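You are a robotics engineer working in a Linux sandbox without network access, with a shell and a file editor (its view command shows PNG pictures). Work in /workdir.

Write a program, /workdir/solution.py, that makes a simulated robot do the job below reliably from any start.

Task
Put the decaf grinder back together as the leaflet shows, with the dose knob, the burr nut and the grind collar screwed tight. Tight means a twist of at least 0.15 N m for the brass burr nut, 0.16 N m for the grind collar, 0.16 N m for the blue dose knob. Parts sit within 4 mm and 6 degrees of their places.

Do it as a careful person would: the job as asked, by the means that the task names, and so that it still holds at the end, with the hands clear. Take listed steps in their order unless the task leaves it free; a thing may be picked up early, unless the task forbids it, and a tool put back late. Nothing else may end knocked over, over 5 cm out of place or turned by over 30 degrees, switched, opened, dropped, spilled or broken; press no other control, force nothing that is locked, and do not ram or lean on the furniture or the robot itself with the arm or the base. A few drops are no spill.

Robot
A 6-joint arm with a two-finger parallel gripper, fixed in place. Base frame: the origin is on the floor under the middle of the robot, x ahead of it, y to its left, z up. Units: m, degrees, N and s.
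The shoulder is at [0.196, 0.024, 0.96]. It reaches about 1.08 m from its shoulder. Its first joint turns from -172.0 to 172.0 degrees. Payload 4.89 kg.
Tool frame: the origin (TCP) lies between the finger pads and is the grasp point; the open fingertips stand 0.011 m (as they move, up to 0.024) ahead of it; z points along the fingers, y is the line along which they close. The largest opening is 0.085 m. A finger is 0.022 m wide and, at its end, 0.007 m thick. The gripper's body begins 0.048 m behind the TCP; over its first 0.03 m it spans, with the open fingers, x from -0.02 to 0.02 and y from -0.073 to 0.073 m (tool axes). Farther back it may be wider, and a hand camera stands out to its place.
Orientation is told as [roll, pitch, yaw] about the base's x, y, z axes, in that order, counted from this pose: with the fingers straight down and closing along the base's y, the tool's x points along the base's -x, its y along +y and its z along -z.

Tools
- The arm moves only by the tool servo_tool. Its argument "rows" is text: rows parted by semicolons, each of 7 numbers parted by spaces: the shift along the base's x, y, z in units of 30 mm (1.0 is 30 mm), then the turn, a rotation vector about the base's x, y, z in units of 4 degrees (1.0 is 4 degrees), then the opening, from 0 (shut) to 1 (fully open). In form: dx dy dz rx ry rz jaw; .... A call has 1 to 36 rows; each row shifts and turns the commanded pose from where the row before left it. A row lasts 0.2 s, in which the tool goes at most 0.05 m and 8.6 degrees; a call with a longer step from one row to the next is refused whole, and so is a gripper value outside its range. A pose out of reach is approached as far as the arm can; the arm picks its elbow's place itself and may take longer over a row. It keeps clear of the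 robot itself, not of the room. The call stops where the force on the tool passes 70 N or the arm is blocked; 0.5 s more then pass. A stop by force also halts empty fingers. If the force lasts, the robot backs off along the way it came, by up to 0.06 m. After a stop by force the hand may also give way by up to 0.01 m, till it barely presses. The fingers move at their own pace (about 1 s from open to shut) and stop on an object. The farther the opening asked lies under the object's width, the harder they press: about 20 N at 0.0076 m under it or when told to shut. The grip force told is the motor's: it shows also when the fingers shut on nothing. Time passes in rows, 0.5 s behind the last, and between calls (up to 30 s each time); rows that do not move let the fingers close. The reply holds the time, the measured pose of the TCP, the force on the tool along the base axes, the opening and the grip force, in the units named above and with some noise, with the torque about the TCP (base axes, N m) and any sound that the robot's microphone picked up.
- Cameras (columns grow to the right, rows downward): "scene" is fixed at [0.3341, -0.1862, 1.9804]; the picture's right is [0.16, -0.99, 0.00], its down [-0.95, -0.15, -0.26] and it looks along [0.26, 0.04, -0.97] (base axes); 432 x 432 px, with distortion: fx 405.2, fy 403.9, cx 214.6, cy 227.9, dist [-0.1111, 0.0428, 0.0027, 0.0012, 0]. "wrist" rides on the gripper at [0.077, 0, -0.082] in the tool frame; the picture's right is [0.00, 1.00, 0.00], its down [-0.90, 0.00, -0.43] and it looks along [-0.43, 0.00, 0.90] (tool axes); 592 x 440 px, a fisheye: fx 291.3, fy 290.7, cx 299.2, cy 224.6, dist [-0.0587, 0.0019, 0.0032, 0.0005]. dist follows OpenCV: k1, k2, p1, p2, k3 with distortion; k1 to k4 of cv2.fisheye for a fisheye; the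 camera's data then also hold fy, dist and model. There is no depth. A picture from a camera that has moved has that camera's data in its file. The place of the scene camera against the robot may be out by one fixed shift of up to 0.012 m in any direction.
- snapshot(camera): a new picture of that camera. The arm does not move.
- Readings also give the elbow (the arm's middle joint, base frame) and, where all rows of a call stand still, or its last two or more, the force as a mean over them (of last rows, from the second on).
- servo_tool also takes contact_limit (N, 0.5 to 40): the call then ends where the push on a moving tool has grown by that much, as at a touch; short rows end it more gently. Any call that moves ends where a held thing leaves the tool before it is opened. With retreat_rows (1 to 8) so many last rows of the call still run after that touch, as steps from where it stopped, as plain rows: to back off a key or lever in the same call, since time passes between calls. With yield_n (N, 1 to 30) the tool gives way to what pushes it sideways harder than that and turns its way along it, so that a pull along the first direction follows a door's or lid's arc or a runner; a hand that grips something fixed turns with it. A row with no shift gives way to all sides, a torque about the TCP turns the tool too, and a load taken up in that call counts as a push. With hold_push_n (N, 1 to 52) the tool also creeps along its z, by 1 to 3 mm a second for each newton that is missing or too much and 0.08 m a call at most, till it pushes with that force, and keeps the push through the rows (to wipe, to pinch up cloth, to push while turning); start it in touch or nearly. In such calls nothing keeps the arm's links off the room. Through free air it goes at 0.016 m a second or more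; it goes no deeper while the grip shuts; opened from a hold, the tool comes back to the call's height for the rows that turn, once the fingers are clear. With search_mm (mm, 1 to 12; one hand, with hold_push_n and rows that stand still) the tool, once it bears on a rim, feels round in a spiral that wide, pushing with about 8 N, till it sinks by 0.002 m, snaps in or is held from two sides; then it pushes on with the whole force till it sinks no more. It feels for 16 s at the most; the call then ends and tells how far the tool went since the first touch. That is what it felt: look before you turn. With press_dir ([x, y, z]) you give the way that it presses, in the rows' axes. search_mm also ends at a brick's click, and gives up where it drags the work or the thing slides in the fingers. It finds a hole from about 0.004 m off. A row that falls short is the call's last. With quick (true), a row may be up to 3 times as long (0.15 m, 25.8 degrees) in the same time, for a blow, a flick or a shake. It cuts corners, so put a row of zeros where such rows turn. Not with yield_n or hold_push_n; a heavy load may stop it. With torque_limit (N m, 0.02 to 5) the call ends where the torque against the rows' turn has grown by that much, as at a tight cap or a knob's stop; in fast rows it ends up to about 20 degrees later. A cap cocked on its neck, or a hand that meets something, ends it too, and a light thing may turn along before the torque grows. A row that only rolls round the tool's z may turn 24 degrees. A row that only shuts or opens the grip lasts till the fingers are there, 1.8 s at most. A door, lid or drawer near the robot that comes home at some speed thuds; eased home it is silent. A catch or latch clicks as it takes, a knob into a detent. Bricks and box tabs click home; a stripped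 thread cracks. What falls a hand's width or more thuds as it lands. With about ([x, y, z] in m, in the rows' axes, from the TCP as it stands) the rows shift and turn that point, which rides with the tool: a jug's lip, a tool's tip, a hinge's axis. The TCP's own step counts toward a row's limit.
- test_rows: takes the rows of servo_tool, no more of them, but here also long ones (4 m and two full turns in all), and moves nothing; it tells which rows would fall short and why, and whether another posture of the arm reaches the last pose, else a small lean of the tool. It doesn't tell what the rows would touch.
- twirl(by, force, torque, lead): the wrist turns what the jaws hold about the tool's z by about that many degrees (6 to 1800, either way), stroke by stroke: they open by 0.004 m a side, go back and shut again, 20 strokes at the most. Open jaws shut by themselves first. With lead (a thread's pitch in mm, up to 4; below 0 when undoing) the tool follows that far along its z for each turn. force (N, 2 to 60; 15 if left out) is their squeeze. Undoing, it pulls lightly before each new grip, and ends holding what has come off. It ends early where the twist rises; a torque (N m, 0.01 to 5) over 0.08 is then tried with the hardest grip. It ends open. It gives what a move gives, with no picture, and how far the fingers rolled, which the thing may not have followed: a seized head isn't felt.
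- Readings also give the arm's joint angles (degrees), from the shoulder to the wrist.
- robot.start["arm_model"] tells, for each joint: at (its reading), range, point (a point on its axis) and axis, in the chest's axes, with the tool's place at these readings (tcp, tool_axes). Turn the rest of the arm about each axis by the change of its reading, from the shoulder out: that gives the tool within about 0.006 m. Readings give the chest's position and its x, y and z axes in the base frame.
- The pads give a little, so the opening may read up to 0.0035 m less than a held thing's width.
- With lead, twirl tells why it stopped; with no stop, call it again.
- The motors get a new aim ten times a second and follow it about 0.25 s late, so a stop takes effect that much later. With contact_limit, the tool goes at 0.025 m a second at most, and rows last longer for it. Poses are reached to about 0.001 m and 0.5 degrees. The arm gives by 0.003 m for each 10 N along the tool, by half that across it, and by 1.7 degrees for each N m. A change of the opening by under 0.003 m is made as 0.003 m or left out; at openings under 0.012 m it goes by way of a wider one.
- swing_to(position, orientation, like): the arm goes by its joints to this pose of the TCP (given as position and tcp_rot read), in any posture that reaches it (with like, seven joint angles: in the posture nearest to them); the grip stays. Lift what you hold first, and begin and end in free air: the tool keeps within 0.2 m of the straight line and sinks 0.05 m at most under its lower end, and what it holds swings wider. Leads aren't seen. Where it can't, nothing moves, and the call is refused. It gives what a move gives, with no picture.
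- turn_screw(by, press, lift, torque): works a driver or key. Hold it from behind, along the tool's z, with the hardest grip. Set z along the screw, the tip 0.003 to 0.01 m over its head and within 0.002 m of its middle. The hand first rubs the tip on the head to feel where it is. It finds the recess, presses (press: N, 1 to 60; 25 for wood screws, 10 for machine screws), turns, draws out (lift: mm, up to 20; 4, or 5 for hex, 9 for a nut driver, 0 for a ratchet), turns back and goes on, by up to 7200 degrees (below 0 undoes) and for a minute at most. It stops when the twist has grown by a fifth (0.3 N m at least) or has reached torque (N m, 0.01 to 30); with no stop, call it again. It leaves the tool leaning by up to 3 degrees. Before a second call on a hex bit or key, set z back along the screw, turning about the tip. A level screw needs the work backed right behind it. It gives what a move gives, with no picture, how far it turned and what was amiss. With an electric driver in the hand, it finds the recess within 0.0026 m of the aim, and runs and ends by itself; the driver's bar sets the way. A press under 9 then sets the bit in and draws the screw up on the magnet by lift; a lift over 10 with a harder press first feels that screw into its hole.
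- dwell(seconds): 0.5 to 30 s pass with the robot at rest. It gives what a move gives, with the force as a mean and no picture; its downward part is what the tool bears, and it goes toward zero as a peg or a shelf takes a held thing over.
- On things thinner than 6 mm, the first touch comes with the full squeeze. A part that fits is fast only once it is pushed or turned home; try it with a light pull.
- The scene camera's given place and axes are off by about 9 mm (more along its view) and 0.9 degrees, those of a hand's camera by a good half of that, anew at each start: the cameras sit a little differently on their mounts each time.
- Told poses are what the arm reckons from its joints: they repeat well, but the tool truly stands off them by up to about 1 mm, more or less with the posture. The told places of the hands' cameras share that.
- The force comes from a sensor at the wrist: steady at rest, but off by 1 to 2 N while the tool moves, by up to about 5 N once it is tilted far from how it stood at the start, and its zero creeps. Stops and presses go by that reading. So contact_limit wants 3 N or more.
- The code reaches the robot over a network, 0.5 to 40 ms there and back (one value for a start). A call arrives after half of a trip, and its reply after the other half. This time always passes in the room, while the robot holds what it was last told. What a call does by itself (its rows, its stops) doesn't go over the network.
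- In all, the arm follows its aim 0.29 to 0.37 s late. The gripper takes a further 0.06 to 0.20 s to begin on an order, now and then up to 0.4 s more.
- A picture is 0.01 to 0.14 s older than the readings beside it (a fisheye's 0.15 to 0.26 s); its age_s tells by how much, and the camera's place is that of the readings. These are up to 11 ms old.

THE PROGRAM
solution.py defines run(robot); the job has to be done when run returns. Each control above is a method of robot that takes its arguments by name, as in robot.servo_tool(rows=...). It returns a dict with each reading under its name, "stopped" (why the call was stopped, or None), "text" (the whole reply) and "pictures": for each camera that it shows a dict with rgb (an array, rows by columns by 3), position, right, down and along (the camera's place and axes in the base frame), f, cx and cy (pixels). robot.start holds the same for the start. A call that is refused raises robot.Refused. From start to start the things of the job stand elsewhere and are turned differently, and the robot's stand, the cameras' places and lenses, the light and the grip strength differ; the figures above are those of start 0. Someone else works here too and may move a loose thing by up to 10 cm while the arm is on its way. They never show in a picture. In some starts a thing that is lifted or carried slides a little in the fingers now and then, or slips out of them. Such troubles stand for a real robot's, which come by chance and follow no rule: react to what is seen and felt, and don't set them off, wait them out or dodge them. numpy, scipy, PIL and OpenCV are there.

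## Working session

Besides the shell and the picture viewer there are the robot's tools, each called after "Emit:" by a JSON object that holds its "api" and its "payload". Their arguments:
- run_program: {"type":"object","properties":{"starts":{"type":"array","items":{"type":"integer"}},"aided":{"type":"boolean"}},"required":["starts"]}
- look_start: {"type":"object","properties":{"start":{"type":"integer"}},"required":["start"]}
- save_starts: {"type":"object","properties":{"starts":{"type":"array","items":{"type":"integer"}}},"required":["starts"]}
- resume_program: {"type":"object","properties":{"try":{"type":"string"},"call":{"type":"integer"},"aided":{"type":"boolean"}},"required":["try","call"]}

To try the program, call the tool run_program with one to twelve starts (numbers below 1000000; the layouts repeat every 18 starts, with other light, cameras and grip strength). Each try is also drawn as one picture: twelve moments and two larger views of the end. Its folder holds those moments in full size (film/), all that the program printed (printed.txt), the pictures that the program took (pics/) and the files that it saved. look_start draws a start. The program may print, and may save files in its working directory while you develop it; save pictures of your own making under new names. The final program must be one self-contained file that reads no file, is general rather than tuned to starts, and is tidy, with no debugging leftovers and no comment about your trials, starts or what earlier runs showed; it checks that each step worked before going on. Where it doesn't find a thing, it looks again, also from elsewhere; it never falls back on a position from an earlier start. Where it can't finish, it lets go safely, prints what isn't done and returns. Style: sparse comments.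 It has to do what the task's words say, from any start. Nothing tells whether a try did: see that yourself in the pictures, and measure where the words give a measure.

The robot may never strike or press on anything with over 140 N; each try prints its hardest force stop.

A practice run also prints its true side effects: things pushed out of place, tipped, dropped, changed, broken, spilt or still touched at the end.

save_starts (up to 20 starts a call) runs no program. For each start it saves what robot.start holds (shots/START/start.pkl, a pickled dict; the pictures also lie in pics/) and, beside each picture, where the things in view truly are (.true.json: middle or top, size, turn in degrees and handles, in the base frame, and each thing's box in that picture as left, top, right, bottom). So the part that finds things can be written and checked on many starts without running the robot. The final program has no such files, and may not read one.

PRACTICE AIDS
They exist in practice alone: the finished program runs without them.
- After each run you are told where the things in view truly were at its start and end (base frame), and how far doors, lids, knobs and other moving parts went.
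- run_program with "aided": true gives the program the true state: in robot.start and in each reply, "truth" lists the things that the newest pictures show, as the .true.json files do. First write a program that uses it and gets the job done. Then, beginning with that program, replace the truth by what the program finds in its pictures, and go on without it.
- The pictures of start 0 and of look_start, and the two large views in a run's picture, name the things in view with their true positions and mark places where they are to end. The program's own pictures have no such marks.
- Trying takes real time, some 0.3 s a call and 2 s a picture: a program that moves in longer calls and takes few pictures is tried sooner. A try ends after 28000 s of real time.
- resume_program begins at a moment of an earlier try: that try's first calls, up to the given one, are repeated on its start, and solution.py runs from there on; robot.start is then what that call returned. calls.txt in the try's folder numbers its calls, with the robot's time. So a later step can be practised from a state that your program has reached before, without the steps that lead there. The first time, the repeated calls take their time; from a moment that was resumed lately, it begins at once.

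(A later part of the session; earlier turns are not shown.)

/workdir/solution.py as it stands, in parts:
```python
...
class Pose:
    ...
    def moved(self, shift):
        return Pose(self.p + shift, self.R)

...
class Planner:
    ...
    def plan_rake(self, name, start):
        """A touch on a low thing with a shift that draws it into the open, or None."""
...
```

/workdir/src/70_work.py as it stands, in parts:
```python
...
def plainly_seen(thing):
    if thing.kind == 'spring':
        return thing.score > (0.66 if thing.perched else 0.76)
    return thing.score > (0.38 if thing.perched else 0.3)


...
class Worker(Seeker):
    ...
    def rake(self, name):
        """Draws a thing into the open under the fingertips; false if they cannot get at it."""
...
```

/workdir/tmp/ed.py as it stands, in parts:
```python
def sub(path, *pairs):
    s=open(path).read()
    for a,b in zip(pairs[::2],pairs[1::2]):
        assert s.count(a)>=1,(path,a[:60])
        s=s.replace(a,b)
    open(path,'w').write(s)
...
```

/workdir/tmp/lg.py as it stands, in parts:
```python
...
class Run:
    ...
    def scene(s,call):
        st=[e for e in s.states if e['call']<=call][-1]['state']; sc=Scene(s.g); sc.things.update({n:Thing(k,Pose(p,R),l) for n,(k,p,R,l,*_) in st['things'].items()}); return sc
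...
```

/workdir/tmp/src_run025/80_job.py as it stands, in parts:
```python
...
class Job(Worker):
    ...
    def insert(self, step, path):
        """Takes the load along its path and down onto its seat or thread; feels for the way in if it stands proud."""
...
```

```bash
cd /workdir && cat src/70_work.py
```

```text
TABLE_GUESS = 0.74
CARRY_STEP = 0.024
TALLEST_PART = 0.1
OVERVIEW = np.array([(-0.17, 0.13), (-0.17, 0.38), (0.05, 0.38), (0.05, 0.13),
                     (0.05, -0.13), (0.05, -0.38), (-0.17, -0.38), (-0.17, -0.13)])
SHIFTS = ((0, 0), (-0.04, 0.04))
LOOKOUTS = ((0.62, -0.12, 0), (0.42, -0.3, 0), (0.62, -0.4, -30), (0.62, 0.15, 10), (0.25, -0.5, 0))


def plainly_seen(thing):
    if thing.kind == 'spring':
        return thing.score > (0.66 if thing.perched else 0.76)
    return thing.score > (0.38 if thing.perched else 0.3)


class Seeker:
    """Takes the hand around and finds things with its camera."""

    def __init__(self, robot):
        self.hand = Hand(robot)
        self.scene = self.planner = self.load = None
        self.grip_gap = 0.0

    def note(self, *words, **values):
        pass

    def look(self):
        view = self.hand.look()
        view.find_white(self.scene.tabletop)
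        return view

    @property
    def gripping(self):
        return bool(self.load) and self.hand.gap > self.grip_gap - 2.5 * MM

    def check_grip(self):
        if self.load and not self.gripping:
            raise Trouble('it slipped out of the fingers')

    def travel(self, goal):
        """Takes the hand to a pose; warily where it comes down among things that may have been moved."""
        route = self.planner.route(self.hand.pose, goal, self.hand.span, self.load)
        among = goal.p[2] - self.planner.gaps(goal, self.hand.span, load=self.load)[1] + TALLEST_PART
        stopped = self.hand.move(*route, step=CARRY_STEP if self.load else 0.048, wary_below=among)
        self.check_grip()
        if stopped or norm(self.hand.pose.p - goal.p) > 8 * MM:
            raise Trouble('the hand did not get where it was sent')

    def look_from(self, pose):
        self.travel(pose)
        return self.look()

    def register(self):
        """Finds the grinder, and with it the camera's error on its mount; returns the pictures taken."""
        for least, (x, y, yaw) in itertools.product((0.55, 0.3), LOOKOUTS):
            self.hand.move(Pose((x, y, 1.2), tool_axes(yaw)))
            views = [self.hand.look()]
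            score, grinder = find_grinder(views[0], TABLE_GUESS)
            if score < least:
                continue
            for x, z, turn, lean in ((-60, 300, 90, 0), (-60, 300, 0, 0), (-60, 300, -90, 0), (-130, 260, 0, 20)):
                self.hand.move(within_reach(grinder * Pose(vec(x, 0, z) * MM, tool_axes(turn, lean))))
                views.append(self.hand.look())
            grinder, mount, share = calibrate(views, grinder)
            if share > 0.5:
                self.hand.mount, self.scene = mount, Scene(grinder)
                self.planner = Planner(self.scene)
                for view in views:
                    view.camera = view.told * mount
                    view.find_white(self.scene.tabletop)
                return views[1:]
        raise GiveUp('the grinder was not found')

    def views_over(self, spots, height):
        """Pictures from above some spots, given in the grinder's frame."""
        views, gap = [], self.hand.span
        for x, y in spots:
            poses = (self.scene.frame * Pose((x, y, z), tool_axes(0)) for z in np.arange(height, 0.5, 0.04))
            pose = next((k for k in map(within_reach, poses) if self.planner.clear([k], gap, None, 20 * MM)), None)
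            if pose:
                views.append(self.look_from(pose))
        return views

    def views_around(self, p):
        return self.views_over(self.scene.frame.inv()(p)[:2] + [(-0.03, -0.09), (0.11, 0), (-0.03, 0.09)], 0.22)

    def views_of(self, thing, count):
        return [self.look_from(pose) for pose in self.planner.vantages(thing, self.hand.span, count)]

    def survey(self, names):
        views = self.register()
        for shift in SHIFTS:
            if any(name not in self.scene.things for name in names):
                views += self.views_over(OVERVIEW + shift, 0.28)
                self.scene.find(names, views)

    def review_grinder(self):
        """Looks whether the grinder has been pushed from its place."""
        scene = self.scene
        views = self.views_of(scene.things['grinder'], 3)
        for view in views:
            scene.mask(view, ['grinder'], edges=False)
        guesses = [scene.frame, *(find_grinder(view, scene.table)[1] for view in views)]
        pose = max((refine(GRINDER, k, views, (16, 14, 12, 10, 8, 6, 4, 3, 2, 1.5), rise=0.001 * MM) for k in guesses),
                   key=lambda k: likeness(GRINDER, k, views))
        self.note('review', 'grinder', pose=pose, scores=[likeness(GRINDER, k, views) for k in (pose, scene.frame)])
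        if likeness(GRINDER, pose, views) > max(0.3, 1.25 * likeness(GRINDER, scene.frame, views)):
            scene.follow(pose)

    def sight(self, name, views):
        """The thing as some pictures show it near its known pose; its score is no better than the newest allows."""
        thing = self.scene.things[name]
        for view in views:
            self.scene.unmask(view, name)
        found = self.scene.examine(thing, views if thing.perched or thing.kind == 'spring' else views[-1:], TRUST)
        found = self.scene.reconsider(found, views)
        newest = self.scene.rate(found, views[-1])
        self.note('sight', name, score=found.score, newest=newest, pose=found.pose, old=thing.pose, up=found.perched)
        found.pose, found.score = found.like(thing.pose), min(found.score, 1.5 * newest)
        return found

    def candidates(self, name, everywhere):
        """Likely finds for a thing: where it was, around there, all over the table, and where it was disbelieved."""
        scene, views = self.scene, []
        doubted = [thing for thing in scene.phantoms if thing.kind == kind_of(name)]
        if name in scene.things:
            yield scene.forget(name)
        near = scene.last_seen.get(name, self.hand.pose.p)
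        for shift in (None, *SHIFTS) if everywhere else (None,):
            views += self.views_over(OVERVIEW + shift, 0.28) if shift else self.views_around(near)
            for _ in range(3):
                thing = scene.find_lost(name, views, TABLE if shift else scene.patch_around(near), shift == SHIFTS[-1])
                self.note('search', name, found=thing and (thing.score, thing.pose.p, thing.pose.tilt, thing.perched))
                if thing is None:
                    break
                thing.perched = True
                yield thing
                scene.phantoms.append(thing)
            if shift == SHIFTS[0]:
                yield from sorted(doubted, key=lambda thing: -thing.score)[:1]

    def locate(self, name, everywhere=True):
        """Looks closely at the places where a thing may be, until one shows it; returns those pictures, or None.

        If no place on the whole table shows it plainly, the best of them will do.
        """
        things, faint = self.scene.things, []
        for thing in self.candidates(name, everywhere):
            things[name] = thing
            views = self.views_of(thing, 3 if thing.perched or thing.kind == 'spring' else 1)
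            things[name] = self.sight(name, views)
            if plainly_seen(things[name]):
                return views
            faint.append(things.pop(name))
        self.scene.phantoms.clear()
        best = max(faint, key=lambda thing: thing.score, default=None)
        if everywhere and best and best.score > (0.4 if best.kind == 'spring' else 0.2):
            things[name] = best
            return self.views_of(best, 1)
        return None

    def inspect(self, name):
        """Finds a thing, and those of its neighbours that have been moved; returns close pictures of it."""
        things = self.scene.things
        views = self.locate(name)
        if views is None:
            raise GiveUp(f'the {name} was not found')
        nearby = self.scene.neighbours(name, 0.18)
        for other, old in [(other, things[other]) for other in nearby if self.scene.has_strayed(other, views[-1:])]:
            self.locate(other, everywhere=False)
            things.setdefault(other, old)
        return views


class Worker(Seeker):
    """Picks loose things up and sets them down."""

    @property
    def held(self):
        """Where the load is."""
        return self.hand.pose * self.load.pose

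    def holding_at(self, pose):
        """The tool's pose that puts the load at a pose."""
        return pose * self.load.pose.inv()

    def approach(self, grip, views):
        """Brings the open fingers over a thing and takes a last look; returns the tool's pose for the grip."""
        hand, name, hold = self.hand, grip.load.name, grip.load.hold
        thing = self.scene.things[name]
        thing.pose = planned = grip.tool * grip.load.pose
        rise = thing.corners[:, 2].max() + 18 * MM - grip.tool(vec(0, 0, tip_reach(hold.width)))[2]
        distance = rise / -grip.tool.axis[2]
        hand.jaw = grip.opening / FULL_GAP
        found = self.sight(name, [*views, self.look_from(within_reach(backed(grip.tool, distance)))])
        if found.score < 0.4 * thing.score:
            self.planner.fumbled.append(grip)
            raise Trouble('it is not where it was')
        self.scene.things[name] = found
        if norm(found.pose(hold.anchor) - planned(hold.anchor)) > 6 * MM or found.pose.axis @ planned.axis < 0.96:
            found.perched = True
            raise Trouble('it does not lie as it did')
        tool = found.pose * grip.load.pose.inv()
        hand.settle(backed(tool, distance), vec(0, 0, 0.02), tolerance=0.7 * MM)
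        return tool

    def pick(self, grip, views):
        hand, name, hold = self.hand, grip.load.name, grip.load.hold
        tool = self.approach(grip, views)
        if hand.shift(tool.axis * ((tool.p - hand.pose.p) @ tool.axis), step=5 * MM, rest=1, contact_limit=5):
            if norm(hand.pose.p - tool.p) > 4 * MM:
                self.fumble(grip, 'the fingers met something on their way')
            hand.shift(-(tip_advance(grip.opening) + 0.8 * MM) * tool.axis)
        hand.set_gap(0)
        if not hold.least < hand.gap < hold.most:
            hand.set_gap(max(grip.opening, hand.gap + 10 * MM))
            self.fumble(grip, 'the fingers missed it')
        view = self.look()
        self.scene.unmask(view, name)
        thing, across = self.scene.things.pop(name), tool.R[:, 1]
        pose = thing.pose.moved(across * ((view.tool.p - tool.p) @ across))
        if thing.kind != 'spring':
            pose = refine(thing.shape, pose, [view], (4, 3, 2, 1.5))
        self.note('gripped', name, pose=pose, tool=view.tool)
        self.load, self.grip_gap = Load(name, view.tool.inv() * pose, hold), hand.gap

    def fumble(self, grip, why):
        """Notes a failed grip; after a few in one place, the thing is not believed to be there."""
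        self.planner.fumbled.append(grip)
        if sum(norm(other.tool.p - grip.tool.p) < 0.03 for other in self.planner.fumbled) % 3 == 0:
            self.disbelieve(grip.load.name)
        raise Trouble(why)

    def disbelieve(self, name):
        self.scene.phantoms.append(self.scene.forget(name))

    def check_load(self):
        """Looks whether the load has slid in the fingers."""
        load = self.load
        if load.kind != 'spring':
            view = self.look()
            pivot = view.tool(vec(0, 0, tip_reach(self.grip_gap) - 7 * MM))
            pose = sag(load.shape, view.tool * load.pose, view, pivot, view.tool.R[:, 1], load.kind in PERIODS)
            self.note('hover', load.kind, pose=pose, old=view.tool * load.pose)
            load.pose = view.tool.inv() * pose

    def align(self, pose, tolerance):
        self.check_grip()
        self.hand.settle(self.holding_at(pose), self.load.pose.p, tolerance)
        self.check_grip()

    def lower(self, goal):
        """Lowers the load until it touches, at most to a little under a pose."""
        self.hand.shift((goal.p[2] - self.held.p[2] - 5 * MM) * UP, step=5 * MM, contact_limit=4)
        self.check_grip()

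    def set_down(self, path):
        name = self.load.name
        self.planner.taken.append(path[0](self.load.shape.middle))
        self.travel(self.holding_at(path[0]))
        self.check_load()
        self.align(path[0], 1 * MM)
        self.lower(path[-1])
        self.release(lifted(path[-1], self.scene.table - Thing(self.load.kind, path[-1]).bottom), loose=True)
        self.scene.things[name].perched = True

    def put_aside(self):
        """Sets the load down on a free spot."""
        for paths in self.planner.detours(self.load.name, Thing(self.load.kind, self.held)):
            path = self.planner.best_path(self.load, self.hand.pose, paths, math.inf, {})[1]
            if path:
                return self.set_down(path)
        raise GiveUp(f'there is no room to put the {self.load.name} down')

    def move_aside(self, name, views):
        """Takes a thing to a free spot; false if it cannot be gripped."""
        choice = self.planner.plan_detour(name, self.hand.pose)
        if choice:
            self.pick(choice[0], views)
            self.set_down(choice[1])
        return bool(choice)

    def rake(self, name):
        """Draws a thing into the open under the fingertips; false if they cannot get at it."""
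        hand, choice = self.hand, name in self.scene.things and self.planner.plan_rake(name, self.hand.pose)
        if choice:
            touch, pull = choice
            hand.set_gap(0)
            self.travel(lifted(touch.tool, 8 * MM))
            hand.settle(lifted(touch.tool, 8 * MM), vec(0, 0, 0.02), tolerance=0.7 * MM)
            hand.shift(-14 * MM * UP, step=2 * MM, contact_limit=3)
            if hand.pose.p[2] < touch.tool.p[2] + 5 * MM:
                hand.shift(-2 * MM * UP, rest=1)
                hand.shift(pull, step=4 * MM, contact_limit=12)
            hand.shift(10 * MM * UP, rest=2)
            self.note('raked', name, pose=touch.tool)
            self.planner.fumbled.append(touch)
            self.scene.forget(name)
        return bool(choice)

    def release(self, pose, loose):
        load, self.load = self.load, None
        self.scene.things[load.name] = Thing(load.kind, pose, loose)
        self.withdraw(load.hold.free)

    def withdraw(self, gap):
        self.hand.set_gap(gap)
        self.hand.move(within_reach(backed(self.hand.pose, 0.05)), step=0.02)
```

```bash
cd /workdir && cat src/80_job.py src/90_run.py src/55_hand.py
```

```text
class Step:
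    """A step of the leaflet, in mm: the part, its seat and yaw in the grinder's frame, how far above the seat it meets
    its guide, how far above it may be let go, the part that it is centred on, and the turns and pitch of its thread."""

    def __init__(self, name, seat, entry, yaw=0.0, slack=3.0, on=None, turns=0, pitch=0.0):
        self.name, self.kind, self.on = name, kind_of(name), on
        self.seat, self.entry, self.yaw, self.slack = vec(*seat) * MM, entry * MM, yaw, slack * MM
        self.turns, self.pitch, self.thread = turns, pitch, turns * pitch * MM


STEPS = [
    Step('pan', (-119, 0, 18), 4, slack=5),
    Step('star', (-120, 0, 95), 52, yaw=90),
    Step('sweeper', (-120, 0, 121), 26),
    Step('knob', (-120, 0, 137), 10, turns=6, pitch=1.25),
    Step('ring', (-120, 0, 95), 56),
    Step('doser lid', (-120, 0, 151.3), 5, on='ring'),
    Step('burr', (0, 0, 170.3), 37),
    Step('nut', (0, 0, 196), 11, turns=6, pitch=1.25),
    *[Step(f'spring {k + 1}', (*post[:2] / MM, 187.5), 23, slack=9) for k, post in enumerate(POSTS)],
    Step('carrier', (0, 0, 183.5), 27),
    Step('collar', (0, 0, 178), 60, turns=3, pitch=2.2),
    Step('pin', (0, -69, 150), 22),
    Step('hopper', (0, 0, 224), 13),
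    Step('guard', (0, 0, 253), 72, on='hopper'),
    Step('hopper lid', (0, 0, 318.5), 5, on='hopper'),
]
HOVER = 14 * MM
TWISTS = (0.24, 0.24, 0.24, 0.22, 0.2, 0.2, 0.19, 0.18, 0.17)
ATTEMPTS = 10


class Job(Worker):
    """Works through the leaflet."""

    def seat(self, step, yaw=0.0):
        seat = self.scene.frame * Pose(step.seat, spin(UP, step.yaw + yaw))
        return Pose((*self.scene.things[step.on].pose.p[:2], seat.p[2]), seat.R) if step.on else seat

    def paths(self, step):
        """The ways, each with its cost, by which a part may come to its seat."""
        if step.kind == 'pan':
            short = self.seat(step) * Pose((-3.5 * MM, 0, 0))
            over = lifted(short, 12 * MM)
            entries = [(abs(a) / 30, over * Pose(toward(a + 180) * 0.109)) for a in range(-90, 91, 30)]
            return [(cost, [lifted(entry, 0.02), entry, over, short]) for cost, entry in entries]
        seats = [self.seat(step, yaw) for yaw in range(0, 360, PERIODS.get(step.kind, 15))]
        return [(drop / 2, [lifted(seat, step.entry + HOVER), lifted(seat, drop * MM + step.thread)])
                for seat in seats for drop in ((0, 4, 8) if step.kind == 'spring' else (0,))]

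    def over_seat(self, step, pose):
        offset = pose.p - self.seat(step).p
        return norm(offset[:2]) < (60 if step.kind == 'pan' else 15) * MM and offset[2] > -8 * MM

    def make_room(self, name, views, moved):
        """Brings a part, or a neighbour that was not moved yet, to a roomier spot; false if none can be."""
        if self.move_aside(name, views):
            return True
        for other in self.scene.neighbours(name, 0.07):
            if other not in moved and self.move_aside(other, self.inspect(other)):
                moved.append(other)
                return True
        moved.append(name)
        return moved.count(name) < 5 and self.rake(name)

    def fetch(self, step):
        """Takes up a part so that it can go to its seat, and returns the path there."""
        name, moved = step.name, []
        for _ in range(8):
            views = self.inspect(name)
            choice = self.planner.plan_fitting(name, self.paths(step), self.hand.pose, square=bool(step.turns))
            if choice:
                self.pick(choice[0], views)
                return choice[1]
            if not self.make_room(name, views, moved):
                self.disbelieve(name)
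                break
        raise Trouble('it cannot be gripped where it seems to be')

    def caught(self, step):
        """Whether the load is held by its thread against a light pull."""
        return bool(step.turns and self.hand.shift(16 * MM * UP, step=2 * MM, contact_limit=11) and self.gripping)

    def insert(self, step, path):
        """Takes the load along its path and down onto its seat or thread; feels for the way in if it stands proud."""
        hand, goal = self.hand, path[-1]
        if not self.over_seat(step, self.held):
            self.travel(self.holding_at(path[0]))
            self.check_load()
            if hand.move(*map(self.holding_at, path[1:-1] or path[:1]), step=0.02, rest=1, wary_below=math.inf):
                self.check_grip()
                raise Trouble('it met something on its way in')
        elif self.caught(step):
            return
        for reach in (4, 7):
            self.align(path[-2], (0.6 if self.load.shape.radius > 0.05 else 0.35) * MM)
            self.lower(goal)
            self.note('lowered', step.name, height=self.held.p[2] - goal.p[2], pose=self.held)
            if self.held.p[2] - goal.p[2] > (1.5 if step.turns else 2.5) * MM:
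                hand.send([STILL] * 2, hold_push_n=8, search_mm=reach, press_dir=[0, 0, -1])
                self.check_grip()
                self.note('searched', step.name, height=self.held.p[2] - goal.p[2], pose=self.held)
            miss = self.held.p - goal.p
            if miss[2] < step.slack and norm(miss[:2]) < 5 * MM or self.caught(step):
                return
            hand.shift((path[-2].p[2] - self.held.p[2]) * UP, step=0.01, rest=3)
            self.check_grip()
            self.check_load()
        hand.move(*map(self.holding_at, path[-2::-1]), step=0.02)
        raise Trouble('it does not go down on its seat')

    def slide_home(self, step):
        """Slides the load forward until it meets its stop."""
        seat = self.seat(step)
        for _ in range(3):
            short = (seat.p - self.held.p) @ seat.R[:, 0]
            met = self.hand.shift((short + 6 * MM) * seat.R[:, 0], step=1.5 * MM, contact_limit=4)
            self.check_grip()
            self.note('slid', step.name, met=met, pose=self.held)
            if not met:
                break
            if norm((seat.p - self.held.p)[:2]) < 4 * MM:
                return self.hand.shift(-1 * MM * seat.R[:, 0], rest=2)
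        raise Trouble('it does not meet its stop')

    def reach_down(self, height):
        """Lowers the opened fingers to their hold on a load that stands at a height, if they are too high for it."""
        hand, hold = self.hand, self.load.hold
        excess = hand.pose.p[2] - tip_reach(hold.width) - (height + hold.anchor[2] - hold.depth)
        if excess > 2.5 * MM:
            hand.set_gap(max(hold.free, hand.gap))
            hand.shift((1 * MM - excess) * UP, step=2 * MM, rest=2, contact_limit=5)

    def screw(self, step):
        """Screws the load down until the twist rises, asking for less, though still enough, while the fingers slip.

        A part that binds too soon is undone.
        """
        hand, due, turned, binds = self.hand, step.turns * 360, 0.0, 0
        hand.send([STILL] * 3, hold_push_n=4)
        self.check_grip()
        for torque in TWISTS:
            ahead = max(due - turned, 0)
            self.reach_down(self.seat(step).p[2] + step.thread * ahead / due)
            rolled, why = hand.twirl(by=min(ahead + 400, 1800), force=20 if ahead > 720 else 40, torque=torque,
                                     lead=step.pitch if ahead else 0.1)
            turned += abs(rolled)
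            self.note('twirled', step.name, rolled=rolled, why=why, pose=self.held)
            if hand.gap < self.load.hold.least:
                self.release(self.held, loose=True)
                self.disbelieve(step.name)
                raise Trouble('it fell off its thread')
            if 'rose to the torque' in why:
                if turned > due - 400:
                    return
                binds += 1
                if binds == 3:
                    break
        if turned < due - 400:
            hand.twirl(by=-min(turned + 540, 1800), force=40, lead=-step.pitch)
        hand.set_gap(0)
        if self.caught(step):
            self.release(self.seat(step), loose=False)
            raise GiveUp(f'the {step.name} is on its thread but not surely tight')
        raise Trouble('it does not take on its thread')

    def at_home(self, step, seat, pose):
        turn = wrap(pose.yaw - seat.yaw, PERIODS.get(step.kind, 1))
        middle = SHAPES[step.kind].middle
        return norm(pose(middle) - seat(middle)) < step.slack and abs(turn) < 4.5 and pose.tilt < UPSIDE_DOWN

    def seen_at(self, step, seat, views):
        """The part's pose if some pictures show it at about its seat."""
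        shape = SHAPES[step.kind]
        for view in views:
            self.scene.unmask(view, step.name, Thing(step.kind, seat))
        if step.kind == 'spring':
            score = match_outline(shape, [seat], views, reach=3 * MM)[0]
            self.note('seen', step.name, score=score, pose=seat, old=seat)
            return seat if score > (0.62 if len(views) == 1 else 0.45) else None
        pose = refine(shape, seat, views)
        if step.kind == 'sweeper' and likeness(shape, pose, views, TRUST) < 0.5:
            level = [k.pose for k in Thing(step.kind, seat).variants() if abs(k.pose.axis[2]) > 0.9]
            pose = max([pose] + [refine(shape, k, views) for k in level], key=lambda k: merit(shape, k, views))
        score, seated = (likeness(shape, k, views, TRUST) for k in (pose, seat))
        self.note('seen', step.name, score=score, there=seated, pose=pose, old=seat)
        if max(score, seated) < 0.27:
            return None
        return pose if self.at_home(step, seat, pose) or score > 1.15 * seated else seat

    def confirm(self, step, seat):
        """Looks whether a part that was felt to be home has stayed there."""
        things, name = self.scene.things, step.name
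        placed, pose = things[name], self.seen_at(step, seat, [self.look()])
        if not (pose and self.at_home(step, seat, pose)):
            pose = self.seen_at(step, seat, self.views_of(placed, 3))
        if pose is None:
            self.scene.forget(name)
            if self.locate(name, everywhere=False) and not self.at_home(step, seat, things[name].pose):
                raise Trouble('it has not stayed on its seat')
            things[name] = placed
        elif self.at_home(step, seat, pose):
            placed.pose = pose
        elif not step.turns:
            things[name] = Thing(step.kind, pose, perched=True)
            raise Trouble('it sits off its place')

    def recover(self, step):
        """Frees the hand after trouble."""
        if self.gripping:
            self.put_aside()
        elif self.load:
            self.note_loss(step)
        else:
            self.withdraw(self.hand.span)

    def note_loss(self, step):
        lost, load, self.load = self.held, self.load, None
        self.scene.last_seen[load.name] = lost.p
        if load.name == step.name and self.over_seat(step, lost):
            below = Pose((*lost.p[:2], self.seat(step).p[2] + step.thread), spin(UP, lost.yaw))
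            self.scene.things[step.name] = Thing(step.kind, below, perched=True)
        self.withdraw(load.hold.free)
        if load.name != step.name:
            self.inspect(load.name)

    def fit(self, step):
        """Does a step, starting it anew where it goes wrong."""
        self.planner = Planner(self.scene)
        for attempt in range(ATTEMPTS):
            try:
                if attempt:
                    self.recover(step)
                if attempt > 1:
                    self.review_grinder()
                path = self.fetch(step)
                self.insert(step, path)
                if step.turns:
                    self.screw(step)
                elif step.kind == 'pan':
                    self.slide_home(step)
                seat = Pose(self.seat(step).p, path[-1].R)
                self.release(seat, loose=False)
                return self.confirm(step, seat)
            except (Trouble, self.hand.robot.Refused) as trouble:
                print(f'{step.name}: {trouble}')
        raise GiveUp(f'the {step.name} could not be fitted')

    def stand_clear(self):
        """Puts down what the hand still holds and takes the hand away from the grinder."""
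        with contextlib.suppress(Trouble, GiveUp):
            if self.gripping:
                self.put_aside()
        if self.gripping:
            self.hand.shift(-0.3 * UP, step=5 * MM, contact_limit=4)
            self.release(self.held, loose=True)
        self.load = None
        with contextlib.suppress(Trouble):
            self.travel(within_reach(self.scene.frame * Pose((-0.2, -0.15, 0.42), tool_axes(0))))
def run(robot):
    job, left = Job(robot), list(STEPS)
    try:
        job.survey([*SUPPORTS, *(step.name for step in STEPS)])
        while left:
            job.fit(left[0])
            left.pop(0)
        print('The grinder is assembled.')
    except (GiveUp, Trouble, robot.Refused) as reason:
        print(f'Stopped: {reason}. Not done: {", ".join(step.name for step in left)}.')
    if job.scene:
        job.stand_clear()
STILL = np.zeros(6)
ROW_SHIFT, ROW_TURN = 0.03, 4


def row(shift=(0, 0, 0), turn=(0, 0, 0)):
    return np.r_[np.asarray(shift) / ROW_SHIFT, np.asarray(turn) / ROW_TURN]


class Hand:
    """Moves the tool and takes its pictures."""

    def __init__(self, robot):
        self.robot, self.reading = robot, robot.start
        self.jaw, self.mount = 1.0, Pose()
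        self.from_camera = told_camera(robot.start['pictures']['wrist']).inv() * self.pose

    @property
    def pose(self):
        R = Rotation.from_euler('xyz', self.reading['tcp_rot'], degrees=True).as_matrix()
        return Pose(self.reading['position'], R @ FINGERS_DOWN)

    @property
    def gap(self):
        return self.reading['finger_gap']

    @property
    def span(self):
        """The widest that the fingers stand or are about to."""
        return max(self.gap, self.jaw * FULL_GAP)

    def look(self):
        picture = self.robot.snapshot(camera='wrist')['pictures']['wrist']
        return View(picture, told_camera(picture) * self.from_camera, self.gap, self.mount)

    def send(self, rows, **options):
        """Runs the rows; returns why they stopped, if they did."""
        for i in range(0, len(rows), 36):
            text = '; '.join(' '.join(f'{v:.5f}' for v in (*r, self.jaw)) for r in rows[i:i + 36])
            self.reading = self.robot.servo_tool(rows=text, **options)
            if self.reading['stopped']:
                break
        return self.reading['stopped']

    def move(self, *poses, step=0.048, rest=3, wary_below=-math.inf):
        """Goes through some poses; the last descent under a height is slow and ends at a touch."""
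        rows, last = [], self.pose
        for pose in poses:
            if rows and angle_between(rows[-1][:3], pose.p - last.p) > 60:
                rows.append(STILL)
            for now in between(last, pose, step):
                rows.append(row(now.p - last.p, Rotation.from_matrix(now.R @ last.R.T).as_rotvec(degrees=True)))
                last = now
        heights = self.pose.p[2] + np.cumsum([0] + [r[2] * ROW_SHIFT for r in rows])
        brisk = np.flatnonzero(heights > min(wary_below, heights.max() - 10 * MM))[-1]
        if brisk == len(rows):
            return self.send(rows + [STILL] * rest)
        return brisk and self.send(rows[:brisk]) or self.send(rows[brisk:] + [STILL] * rest, contact_limit=12)

    def shift(self, by, step=0.02, rest=0, **options):
        n = max(1, math.ceil(norm(by) / step))
        return self.send([row(by / n)] * n + [STILL] * rest, **options)

    def settle(self, pose, point, tolerance=0.35 * MM):
        """Brings the tool to a pose despite the joints' friction; point, in the tool frame, matters most."""
        for _ in range(5):
            miss = pose(point) - self.pose(point)
            turn = Rotation.from_matrix(pose.R @ self.pose.R.T).magnitude()
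            there = norm(miss[:2]) < tolerance and abs(miss[2]) < 1.5 * MM and turn < math.radians(0.5)
            if there or norm(self.reading['ft_force'][:2]) > 8 or self.move(pose, step=0.01, rest=1):
                break

    def set_gap(self, gap):
        self.jaw = float(np.clip(gap / FULL_GAP, 0, 1))
        return self.send([STILL])

    def twirl(self, **options):
        """Turns what is between the fingers; returns how far they rolled and why they stopped, if they did."""
        self.reading = self.robot.twirl(**options)
        self.jaw = self.gap / FULL_GAP
        return self.reading.get('fingers rolled', 0.0), self.reading['stopped'] or ''
```

```bash
cd /workdir; cat tmp/mock.py | head -150
```

```text
import sys,pickle,time,copy,random; sys.path.insert(0,'.')
import sol; from sol import *
res={**pickle.load(open('tmp/scenes_new0.pkl','rb')),**pickle.load(open('tmp/scenes_new1.pkl','rb'))}
S0=pickle.load(open('shots/0/start.pkl','rb'))
CAM=Pose(S0['position'],FINGERS_DOWN).inv()*told_camera(S0['pictures']['wrist'])
import os,traceback; LOUD=os.environ.get('LOUD')
class Mock:
    class Refused(Exception): pass
    def __init__(s,run,slip):
        s.g=Pose(*res[run]['grinder'][1:]); s.sc=Scene(s.g); s.pl=Planner(s.sc); s.slip=slip
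        for n,(k,p,R) in res[run].items():
            if k not in('leaflet','grinder','wall'):
                t=Thing(k,Pose(p,R))
                if k=='spring' and t.pose.tilt>20 and t.bottom>s.sc.table+0.004: t=Thing(k,Pose((*t.centre[:2],s.sc.floors(t)[-1]),s.g.R))
                s.sc.things[n]=t
        s.pose=Pose(S0['position'],FINGERS_DOWN); s.gap=0.085; s.t=0; s.held=None; s.start={**S0}; s.bad={}; s.trace=[]; s.carry=0; s.twirled=0; s.pics=0; s.picks=0
    def reading(s,stopped=None,**k):
        return dict(time_s=s.t,position=list(s.pose.p),tcp_rot=list(Rotation.from_matrix(s.pose.R@FINGERS_DOWN).as_euler('xyz',degrees=True)),finger_gap=s.gap,ft_force=[0,0,0],stopped=stopped,text='',**k)
    def snapshot(s,camera):
        c=s.pose*CAM; s.pics+=1; return dict(pictures={'wrist':{**S0['pictures']['wrist'],'position':c.p,'right':c.R[:,0],'down':c.R[:,1],'along':c.R[:,2]}})
    def letgo(s):
        n,l=s.held; s.sc.things[n]=Thing(l.kind,s.pose*l.pose); s.held=None
    def twirl(s,by,force,torque=None,lead=0):
        assert 6<=abs(by)<=1800
        st=[k for k in STEPS if k.name==s.held[0]][0]; r=min(by,st.turns*360-s.twirled); s.twirled+=r; s.pose=lifted(s.pose,-r/360*lead*MM); s.t+=r/360*25
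        return s.reading('the twist at the wrist rose to the torque asked for' if r<by else None,**{'fingers rolled':r})
    def servo_tool(s,rows,contact_limit=None,**k):
        rows=[np.array(r.split(),float) for r in rows.split(';')]; assert len(rows)<=36
        for r in rows:
            assert norm(r[:3])*0.03<=0.0501 and norm(r[3:6])*4<=8.6,r
            s.t+=max(0.2,norm(r[:3])*0.03/0.025 if contact_limit else 0)
            s.pose=Pose(s.pose.p+r[:3]*0.03,Rotation.from_rotvec(r[3:6]*4,degrees=True).as_matrix()@s.pose.R)
            want=r[6]*0.085
            if s.held and want>s.gap+0.002: s.letgo()
            if not s.held:
                was,s.gap=s.gap,want
                if want==0:
                    X=np.stack(np.meshgrid(np.arange(-10,10.1,2)*MM,np.arange(-1,1.001,0.02)*was/2,tip_reach(was-0.012)-np.arange(1,20,2)*MM),-1).reshape(-1,3)
                    hits={n:X[t.distance(s.pose(X))<0] for n,t in s.sc.things.items() if t.kind in HOLDS}; n=max(hits,key=lambda n:len(hits[n]))
                    t=s.sc.things[n]
                    if len(hits[n]):
                        s.held=(n,Thing(t.kind,s.pose.inv()*t.pose)); del s.sc.things[n]; s.gap=np.ptp(hits[n][:,1])+0.0005; s.carry=0; s.twirled=0; s.t+=1; s.doom=random.uniform(3,40) if random.random()<s.slip else 1e9; s.picks+=1
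            if not Posture(s.pose).sound: s.bad['unsound',s.held and s.held[0]]=round(Posture(s.pose).twist),round(Posture(s.pose).span,3)
            if not contact_limit and norm(r[:3])>0:
                d,h=s.pl.gaps(s.pose,s.gap,load=s.held and s.held[1])
                for n,x in {**d,'table':h}.items():
                    if x<0.0 and n!='leaflet' and LOUD: print('      hit',n,round(x*1000,1),np.round(s.g.inv()(s.pose.p)*1000),np.round(s.g.R.T@s.pose.axis,2),[f.name for f in traceback.extract_stack()[-7:-1]])
                    if x<0.0 and n!='leaflet': s.bad[n,s.held and s.held[0]]=min(s.bad.get((n,s.held and s.held[0]),9),round(x*1000,1))
            if s.held:
                n,l=s.held; p=s.pose*l.pose; low=p(l.shape.corners)[:,2].min(); s.trace.append((n,s.g.inv()(p(l.shape.middle)),low-s.sc.table)); s.carry+=1
                st=[k for k in STEPS if k.name==n][0]; seat=s.g(st.seat); near=norm((p.p-seat)[:2])<0.01
                if s.carry>s.doom:
                    tilt=random.choice((0,*TILTS.get(l.kind,()))); s.held=None; s.gap=0
                    for k in range(999):
                        c=p(l.shape.middle)+vec(random.gauss(0,0.01+k*0.001),random.gauss(0,0.01+k*0.001))
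                        t=Thing(l.kind,Pose((*c[:2],s.sc.floors(Thing('nut',Pose(c)))[-1]),spin(UP,random.uniform(0,360)))*resting(l.shape,spin((0,1,0),tilt))); P=t.pose(t.shape.skin)+0.002*UP
                        if min(s.sc.distances(P,np.zeros(len(P)),['leaflet']).values(),default=1)>0.001 and s.g.inv()(c)[0]>-0.28: break
                    s.sc.things[n]=t; s.last=(n,tilt,np.round(s.g.inv()(t.centre)*1000).tolist(),{k:round(float(v)*1000) for k,v in s.sc.distances(P,np.zeros(len(P)),['leaflet',n],0.05).items() if v<0.05})
                    print('   mock slip',n,tilt); return s.reading('the held thing left the tool')
                floor=seat[2]+st.thread if near else s.sc.table
                if contact_limit and n=='pan' and near and r[2]==0 and s.g.inv()(p.p)[0]>-0.118: return s.reading('contact')
                if contact_limit and low<floor: s.pose=lifted(s.pose,floor-low); return s.reading('contact')
        s.t+=0.6
        return s.reading()
def play(run,slip=0):
    m=Mock(run,slip)
    def register(self): self.scene=Scene(m.g); self.planner=Planner(self.scene); self.hand.move(Pose((0.62,-0.12,1.2),tool_axes(0))); return []
    def find(self,names,views,*a,**k):
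        for n in names:
            if n not in self.things and n in m.sc.things: self.things[n]=Thing(m.sc.things[n].kind,m.sc.things[n].pose,score=0.9)
    Seeker.register=register; Scene.find=find; Scene.find_perched=lambda *a:None; Scene.mask=lambda *a,**k:None
    Scene.examine=lambda self,th,v,*a:next((Thing(t.kind,t.pose,score=0.9) for t in m.sc.things.values() if t.kind==th.kind and norm(t.centre-th.centre)<0.008),Thing(th.kind,th.pose))
    sol.refine=lambda sh,p,v,r=None,**k:p; sol.likeness=lambda sh,p,v,*a:0.8*any(t.shape is sh and norm(t.centre-p(sh.middle))<0.009 for t in m.sc.things.values()); sol.sag=lambda sh,p,*a:p; sol.match_outline=lambda sh,ps,v,reach=0:(sol.likeness(sh,ps[0],v),ps[0])
    t0=time.time(); sol.run(m); print(run,'cpu',round(time.time()-t0),'sim',round(m.t),'pics',m.pics,'picks',m.picks,m.bad,getattr(m,'last',''),flush=True)
    return m
def draw(m,run):
    im=np.full((760,1260,3),255,np.uint8); f=lambda p:(int(630-p[1]*1000),int(430-p[0]*1000))
    for n,(k,p,R) in res[run].items():
        for so in SHAPES[k].solids: cv2.fillConvexPoly(im,cv2.convexHull(np.int32([f(q) for q in m.g.inv()(Pose(p,R)(so.hull))])),(200,200,200))
    for (n,p,h),(n2,q,h2) in zip(m.trace,m.trace[1:]):
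        if n==n2: c=min(1,max(h,h2)/0.15); cv2.line(im,f(p),f(q),(0,int(200*(1-c)),int(255*c)),2)
        else: cv2.putText(im,n2,f(q),0,0.5,(255,0,0))
    return im
if __name__=='__main__':
    for i,run in enumerate(res):
        if any(run.endswith('t'+a) or a=='p%d'%(i%2) for a in sys.argv[2:]): random.seed(run+sys.argv[1]); play(run,float(sys.argv[1]))
```

```bash
cd /workdir && cat tmp/ed.py && python3 - <<'E'
import sys; sys.path.insert(0,'tmp')
from ed import *
sub('src/80_job.py',"""        moved.append(name)
        return moved.count(name) < 5 and self.rake(name)
""","""        moved.append(name)
        thing = self.scene.things.get(name)
        return moved.count(name) < 5 and thing is not None and plainly_seen(thing) and self.rake(name)
""")
sub('src/70_work.py',"hand, choice = self.hand, name in self.scene.things and self.planner.plan_rake(name, self.hand.pose)","hand, choice = self.hand, self.planner.plan_rake(name, self.hand.pose)")
E
python3 build.py && awk 'length>120' solution.py | wc -l && grep -n "note\|pickle\|open(\|truth" solution.py | head; wc -l solution.py; python3 -m pyflakes solution.py 2>&1 | head
```

```text
def sub(path, *pairs):
    s=open(path).read()
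    for a,b in zip(pairs[::2],pairs[1::2]):
        assert s.count(a)>=1,(path,a[:60])
        s=s.replace(a,b)
    open(path,'w').write(s)
def cut(path,a,b,new):
    s=open(path).read(); i=s.index(a); j=s.index(b,i) if b else len(s)
    open(path,'w').write(s[:i]+new+s[j:])
0
2175:            self.note_loss(step)
2179:    def note_loss(self, step):
2235 solution.py
python3.13: No module named pyflakes
```

```bash
cd /workdir && python3 - <<'E'
import sys; sys.path.insert(0,'tmp')
from ed import *
sub('src/80_job.py',"""        moved.append(name)
        thing = self.scene.things.get(name)
        return moved.count(name) < 5 and thing is not None and plainly_seen(thing) and self.rake(name)
""","""        moved.append(name)
        return moved.count(name) < 5 and self.rake(name)
""")
sub('src/70_work.py',"hand, choice = self.hand, self.planner.plan_rake(name, self.hand.pose)","hand, choice = self.hand, name in self.scene.things and self.planner.plan_rake(name, self.hand.pose)")
E
python3 build.py && awk 'length>120' solution.py | wc -l; (timeout 500 python3 tmp/mock.py 0 7 2>&1 | tail -5)
cp -r src tmp/src_run032
```

```text
0
```

```bash
cd /workdir && sed -n 1,130p solution.py
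```

```text
"""Assembles the decaf grinder as its leaflet shows, guided by the hand camera and by touch."""
import collections
import contextlib
import functools
import itertools
import math

import cv2
import numpy as np
from scipy import ndimage, sparse
from scipy.sparse.csgraph import dijkstra
from scipy.spatial.transform import Rotation

MM = 0.001
UP = np.array([0.0, 0.0, 1.0])
FINGERS_DOWN = np.diag([-1.0, 1.0, -1.0])
LENS = np.array([0.077, 0.0, -0.082])
FULL_GAP = 0.085


class Trouble(Exception):
    """A step went wrong in a way that a new attempt may mend."""


class GiveUp(Exception):
    """The job cannot be carried on."""


def vec(x, y, z=0.0):
    return np.array([x, y, z], float)


def norm(v):
    return float(np.linalg.norm(v))


def unit(v):
    return np.asarray(v, float) / max(norm(v), 1e-12)


def wrap(angle, period=360.0):
    return (angle + period / 2) % period - period / 2


def heading(v):
    return math.degrees(math.atan2(v[1], v[0]))


def toward(yaw):
    return vec(math.cos(math.radians(yaw)), math.sin(math.radians(yaw)))


def spin(axis, degrees):
    return cv2.Rodrigues(np.asarray(axis, float) * math.radians(degrees))[0]


def angle_between(a, b):
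    return math.degrees(math.acos(np.clip(unit(a) @ unit(b), -1, 1)))


def tool_axes(yaw, lean=0.0):
    """Fingers down, the camera looking toward yaw; lean tips the fingers that way too."""
    return spin(UP, yaw) @ spin((0, 1, 0), -lean) @ FINGERS_DOWN


def thinned(items, count):
    return items[np.linspace(0, len(items) - 1, min(count, len(items))).astype(int)]


def tip_reach(gap):
    """How far the fingertips stand ahead of the TCP."""
    return float(np.interp(gap / MM, (0, 12, 25, 42, 59, 72, 85), (24.2, 24.4, 24.1, 22.3, 19.2, 15.7, 11.1))) * MM


def tip_advance(gap):
    """How much farther the fingertips get when they shut from a gap."""
    return max(0.0, tip_reach(0) - tip_reach(gap))


class Pose:
    def __init__(self, p=(0, 0, 0), R=np.eye(3)):
        self.p, self.R = np.array(p, float), R

    def __call__(self, points):
        return np.asarray(points, float) @ self.R.T + self.p

    def __mul__(self, other):
        return Pose(self(other.p), self.R @ other.R)

    def inv(self):
        return Pose(-self.p @ self.R, self.R.T)

    def moved(self, shift):
        return Pose(self.p + shift, self.R)

    def turned(self, R, about):
        return Pose(R @ (self.p - about) + about, R @ self.R)

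    @property
    def yaw(self):
        return heading(self.R[:, 0])

    @property
    def axis(self):
        return self.R[:, 2]

    @property
    def tilt(self):
        return angle_between(self.axis, UP)


class Solid:
    def hull(self):
        return np.vstack([points for points, _ in self.edges(UP, 2 * MM)])


class Round(Solid):
    """A cylinder or cone about a vertical axis, with an optional bore; given in mm."""

    def __init__(self, z0, z1, r, top=None, bore=0.0, wall=None, at=(0, 0), tone=None):
        self.z0, self.z1, self.tone = z0 * MM, z1 * MM, tone
        self.at = vec(*at) * MM
        self.outer = np.array([r, r if top is None else top]) * MM
        self.inner = np.full(2, bore * MM) if wall is None else self.outer - wall * MM

    def distance(self, P):
        r, z = np.hypot(P[..., 0] - self.at[0], P[..., 1] - self.at[1]), P[..., 2]
        t = np.clip((z - self.z0) / (self.z1 - self.z0), 0, 1)
        side = r - self.outer[0] - t * (self.outer[1] - self.outer[0])
```

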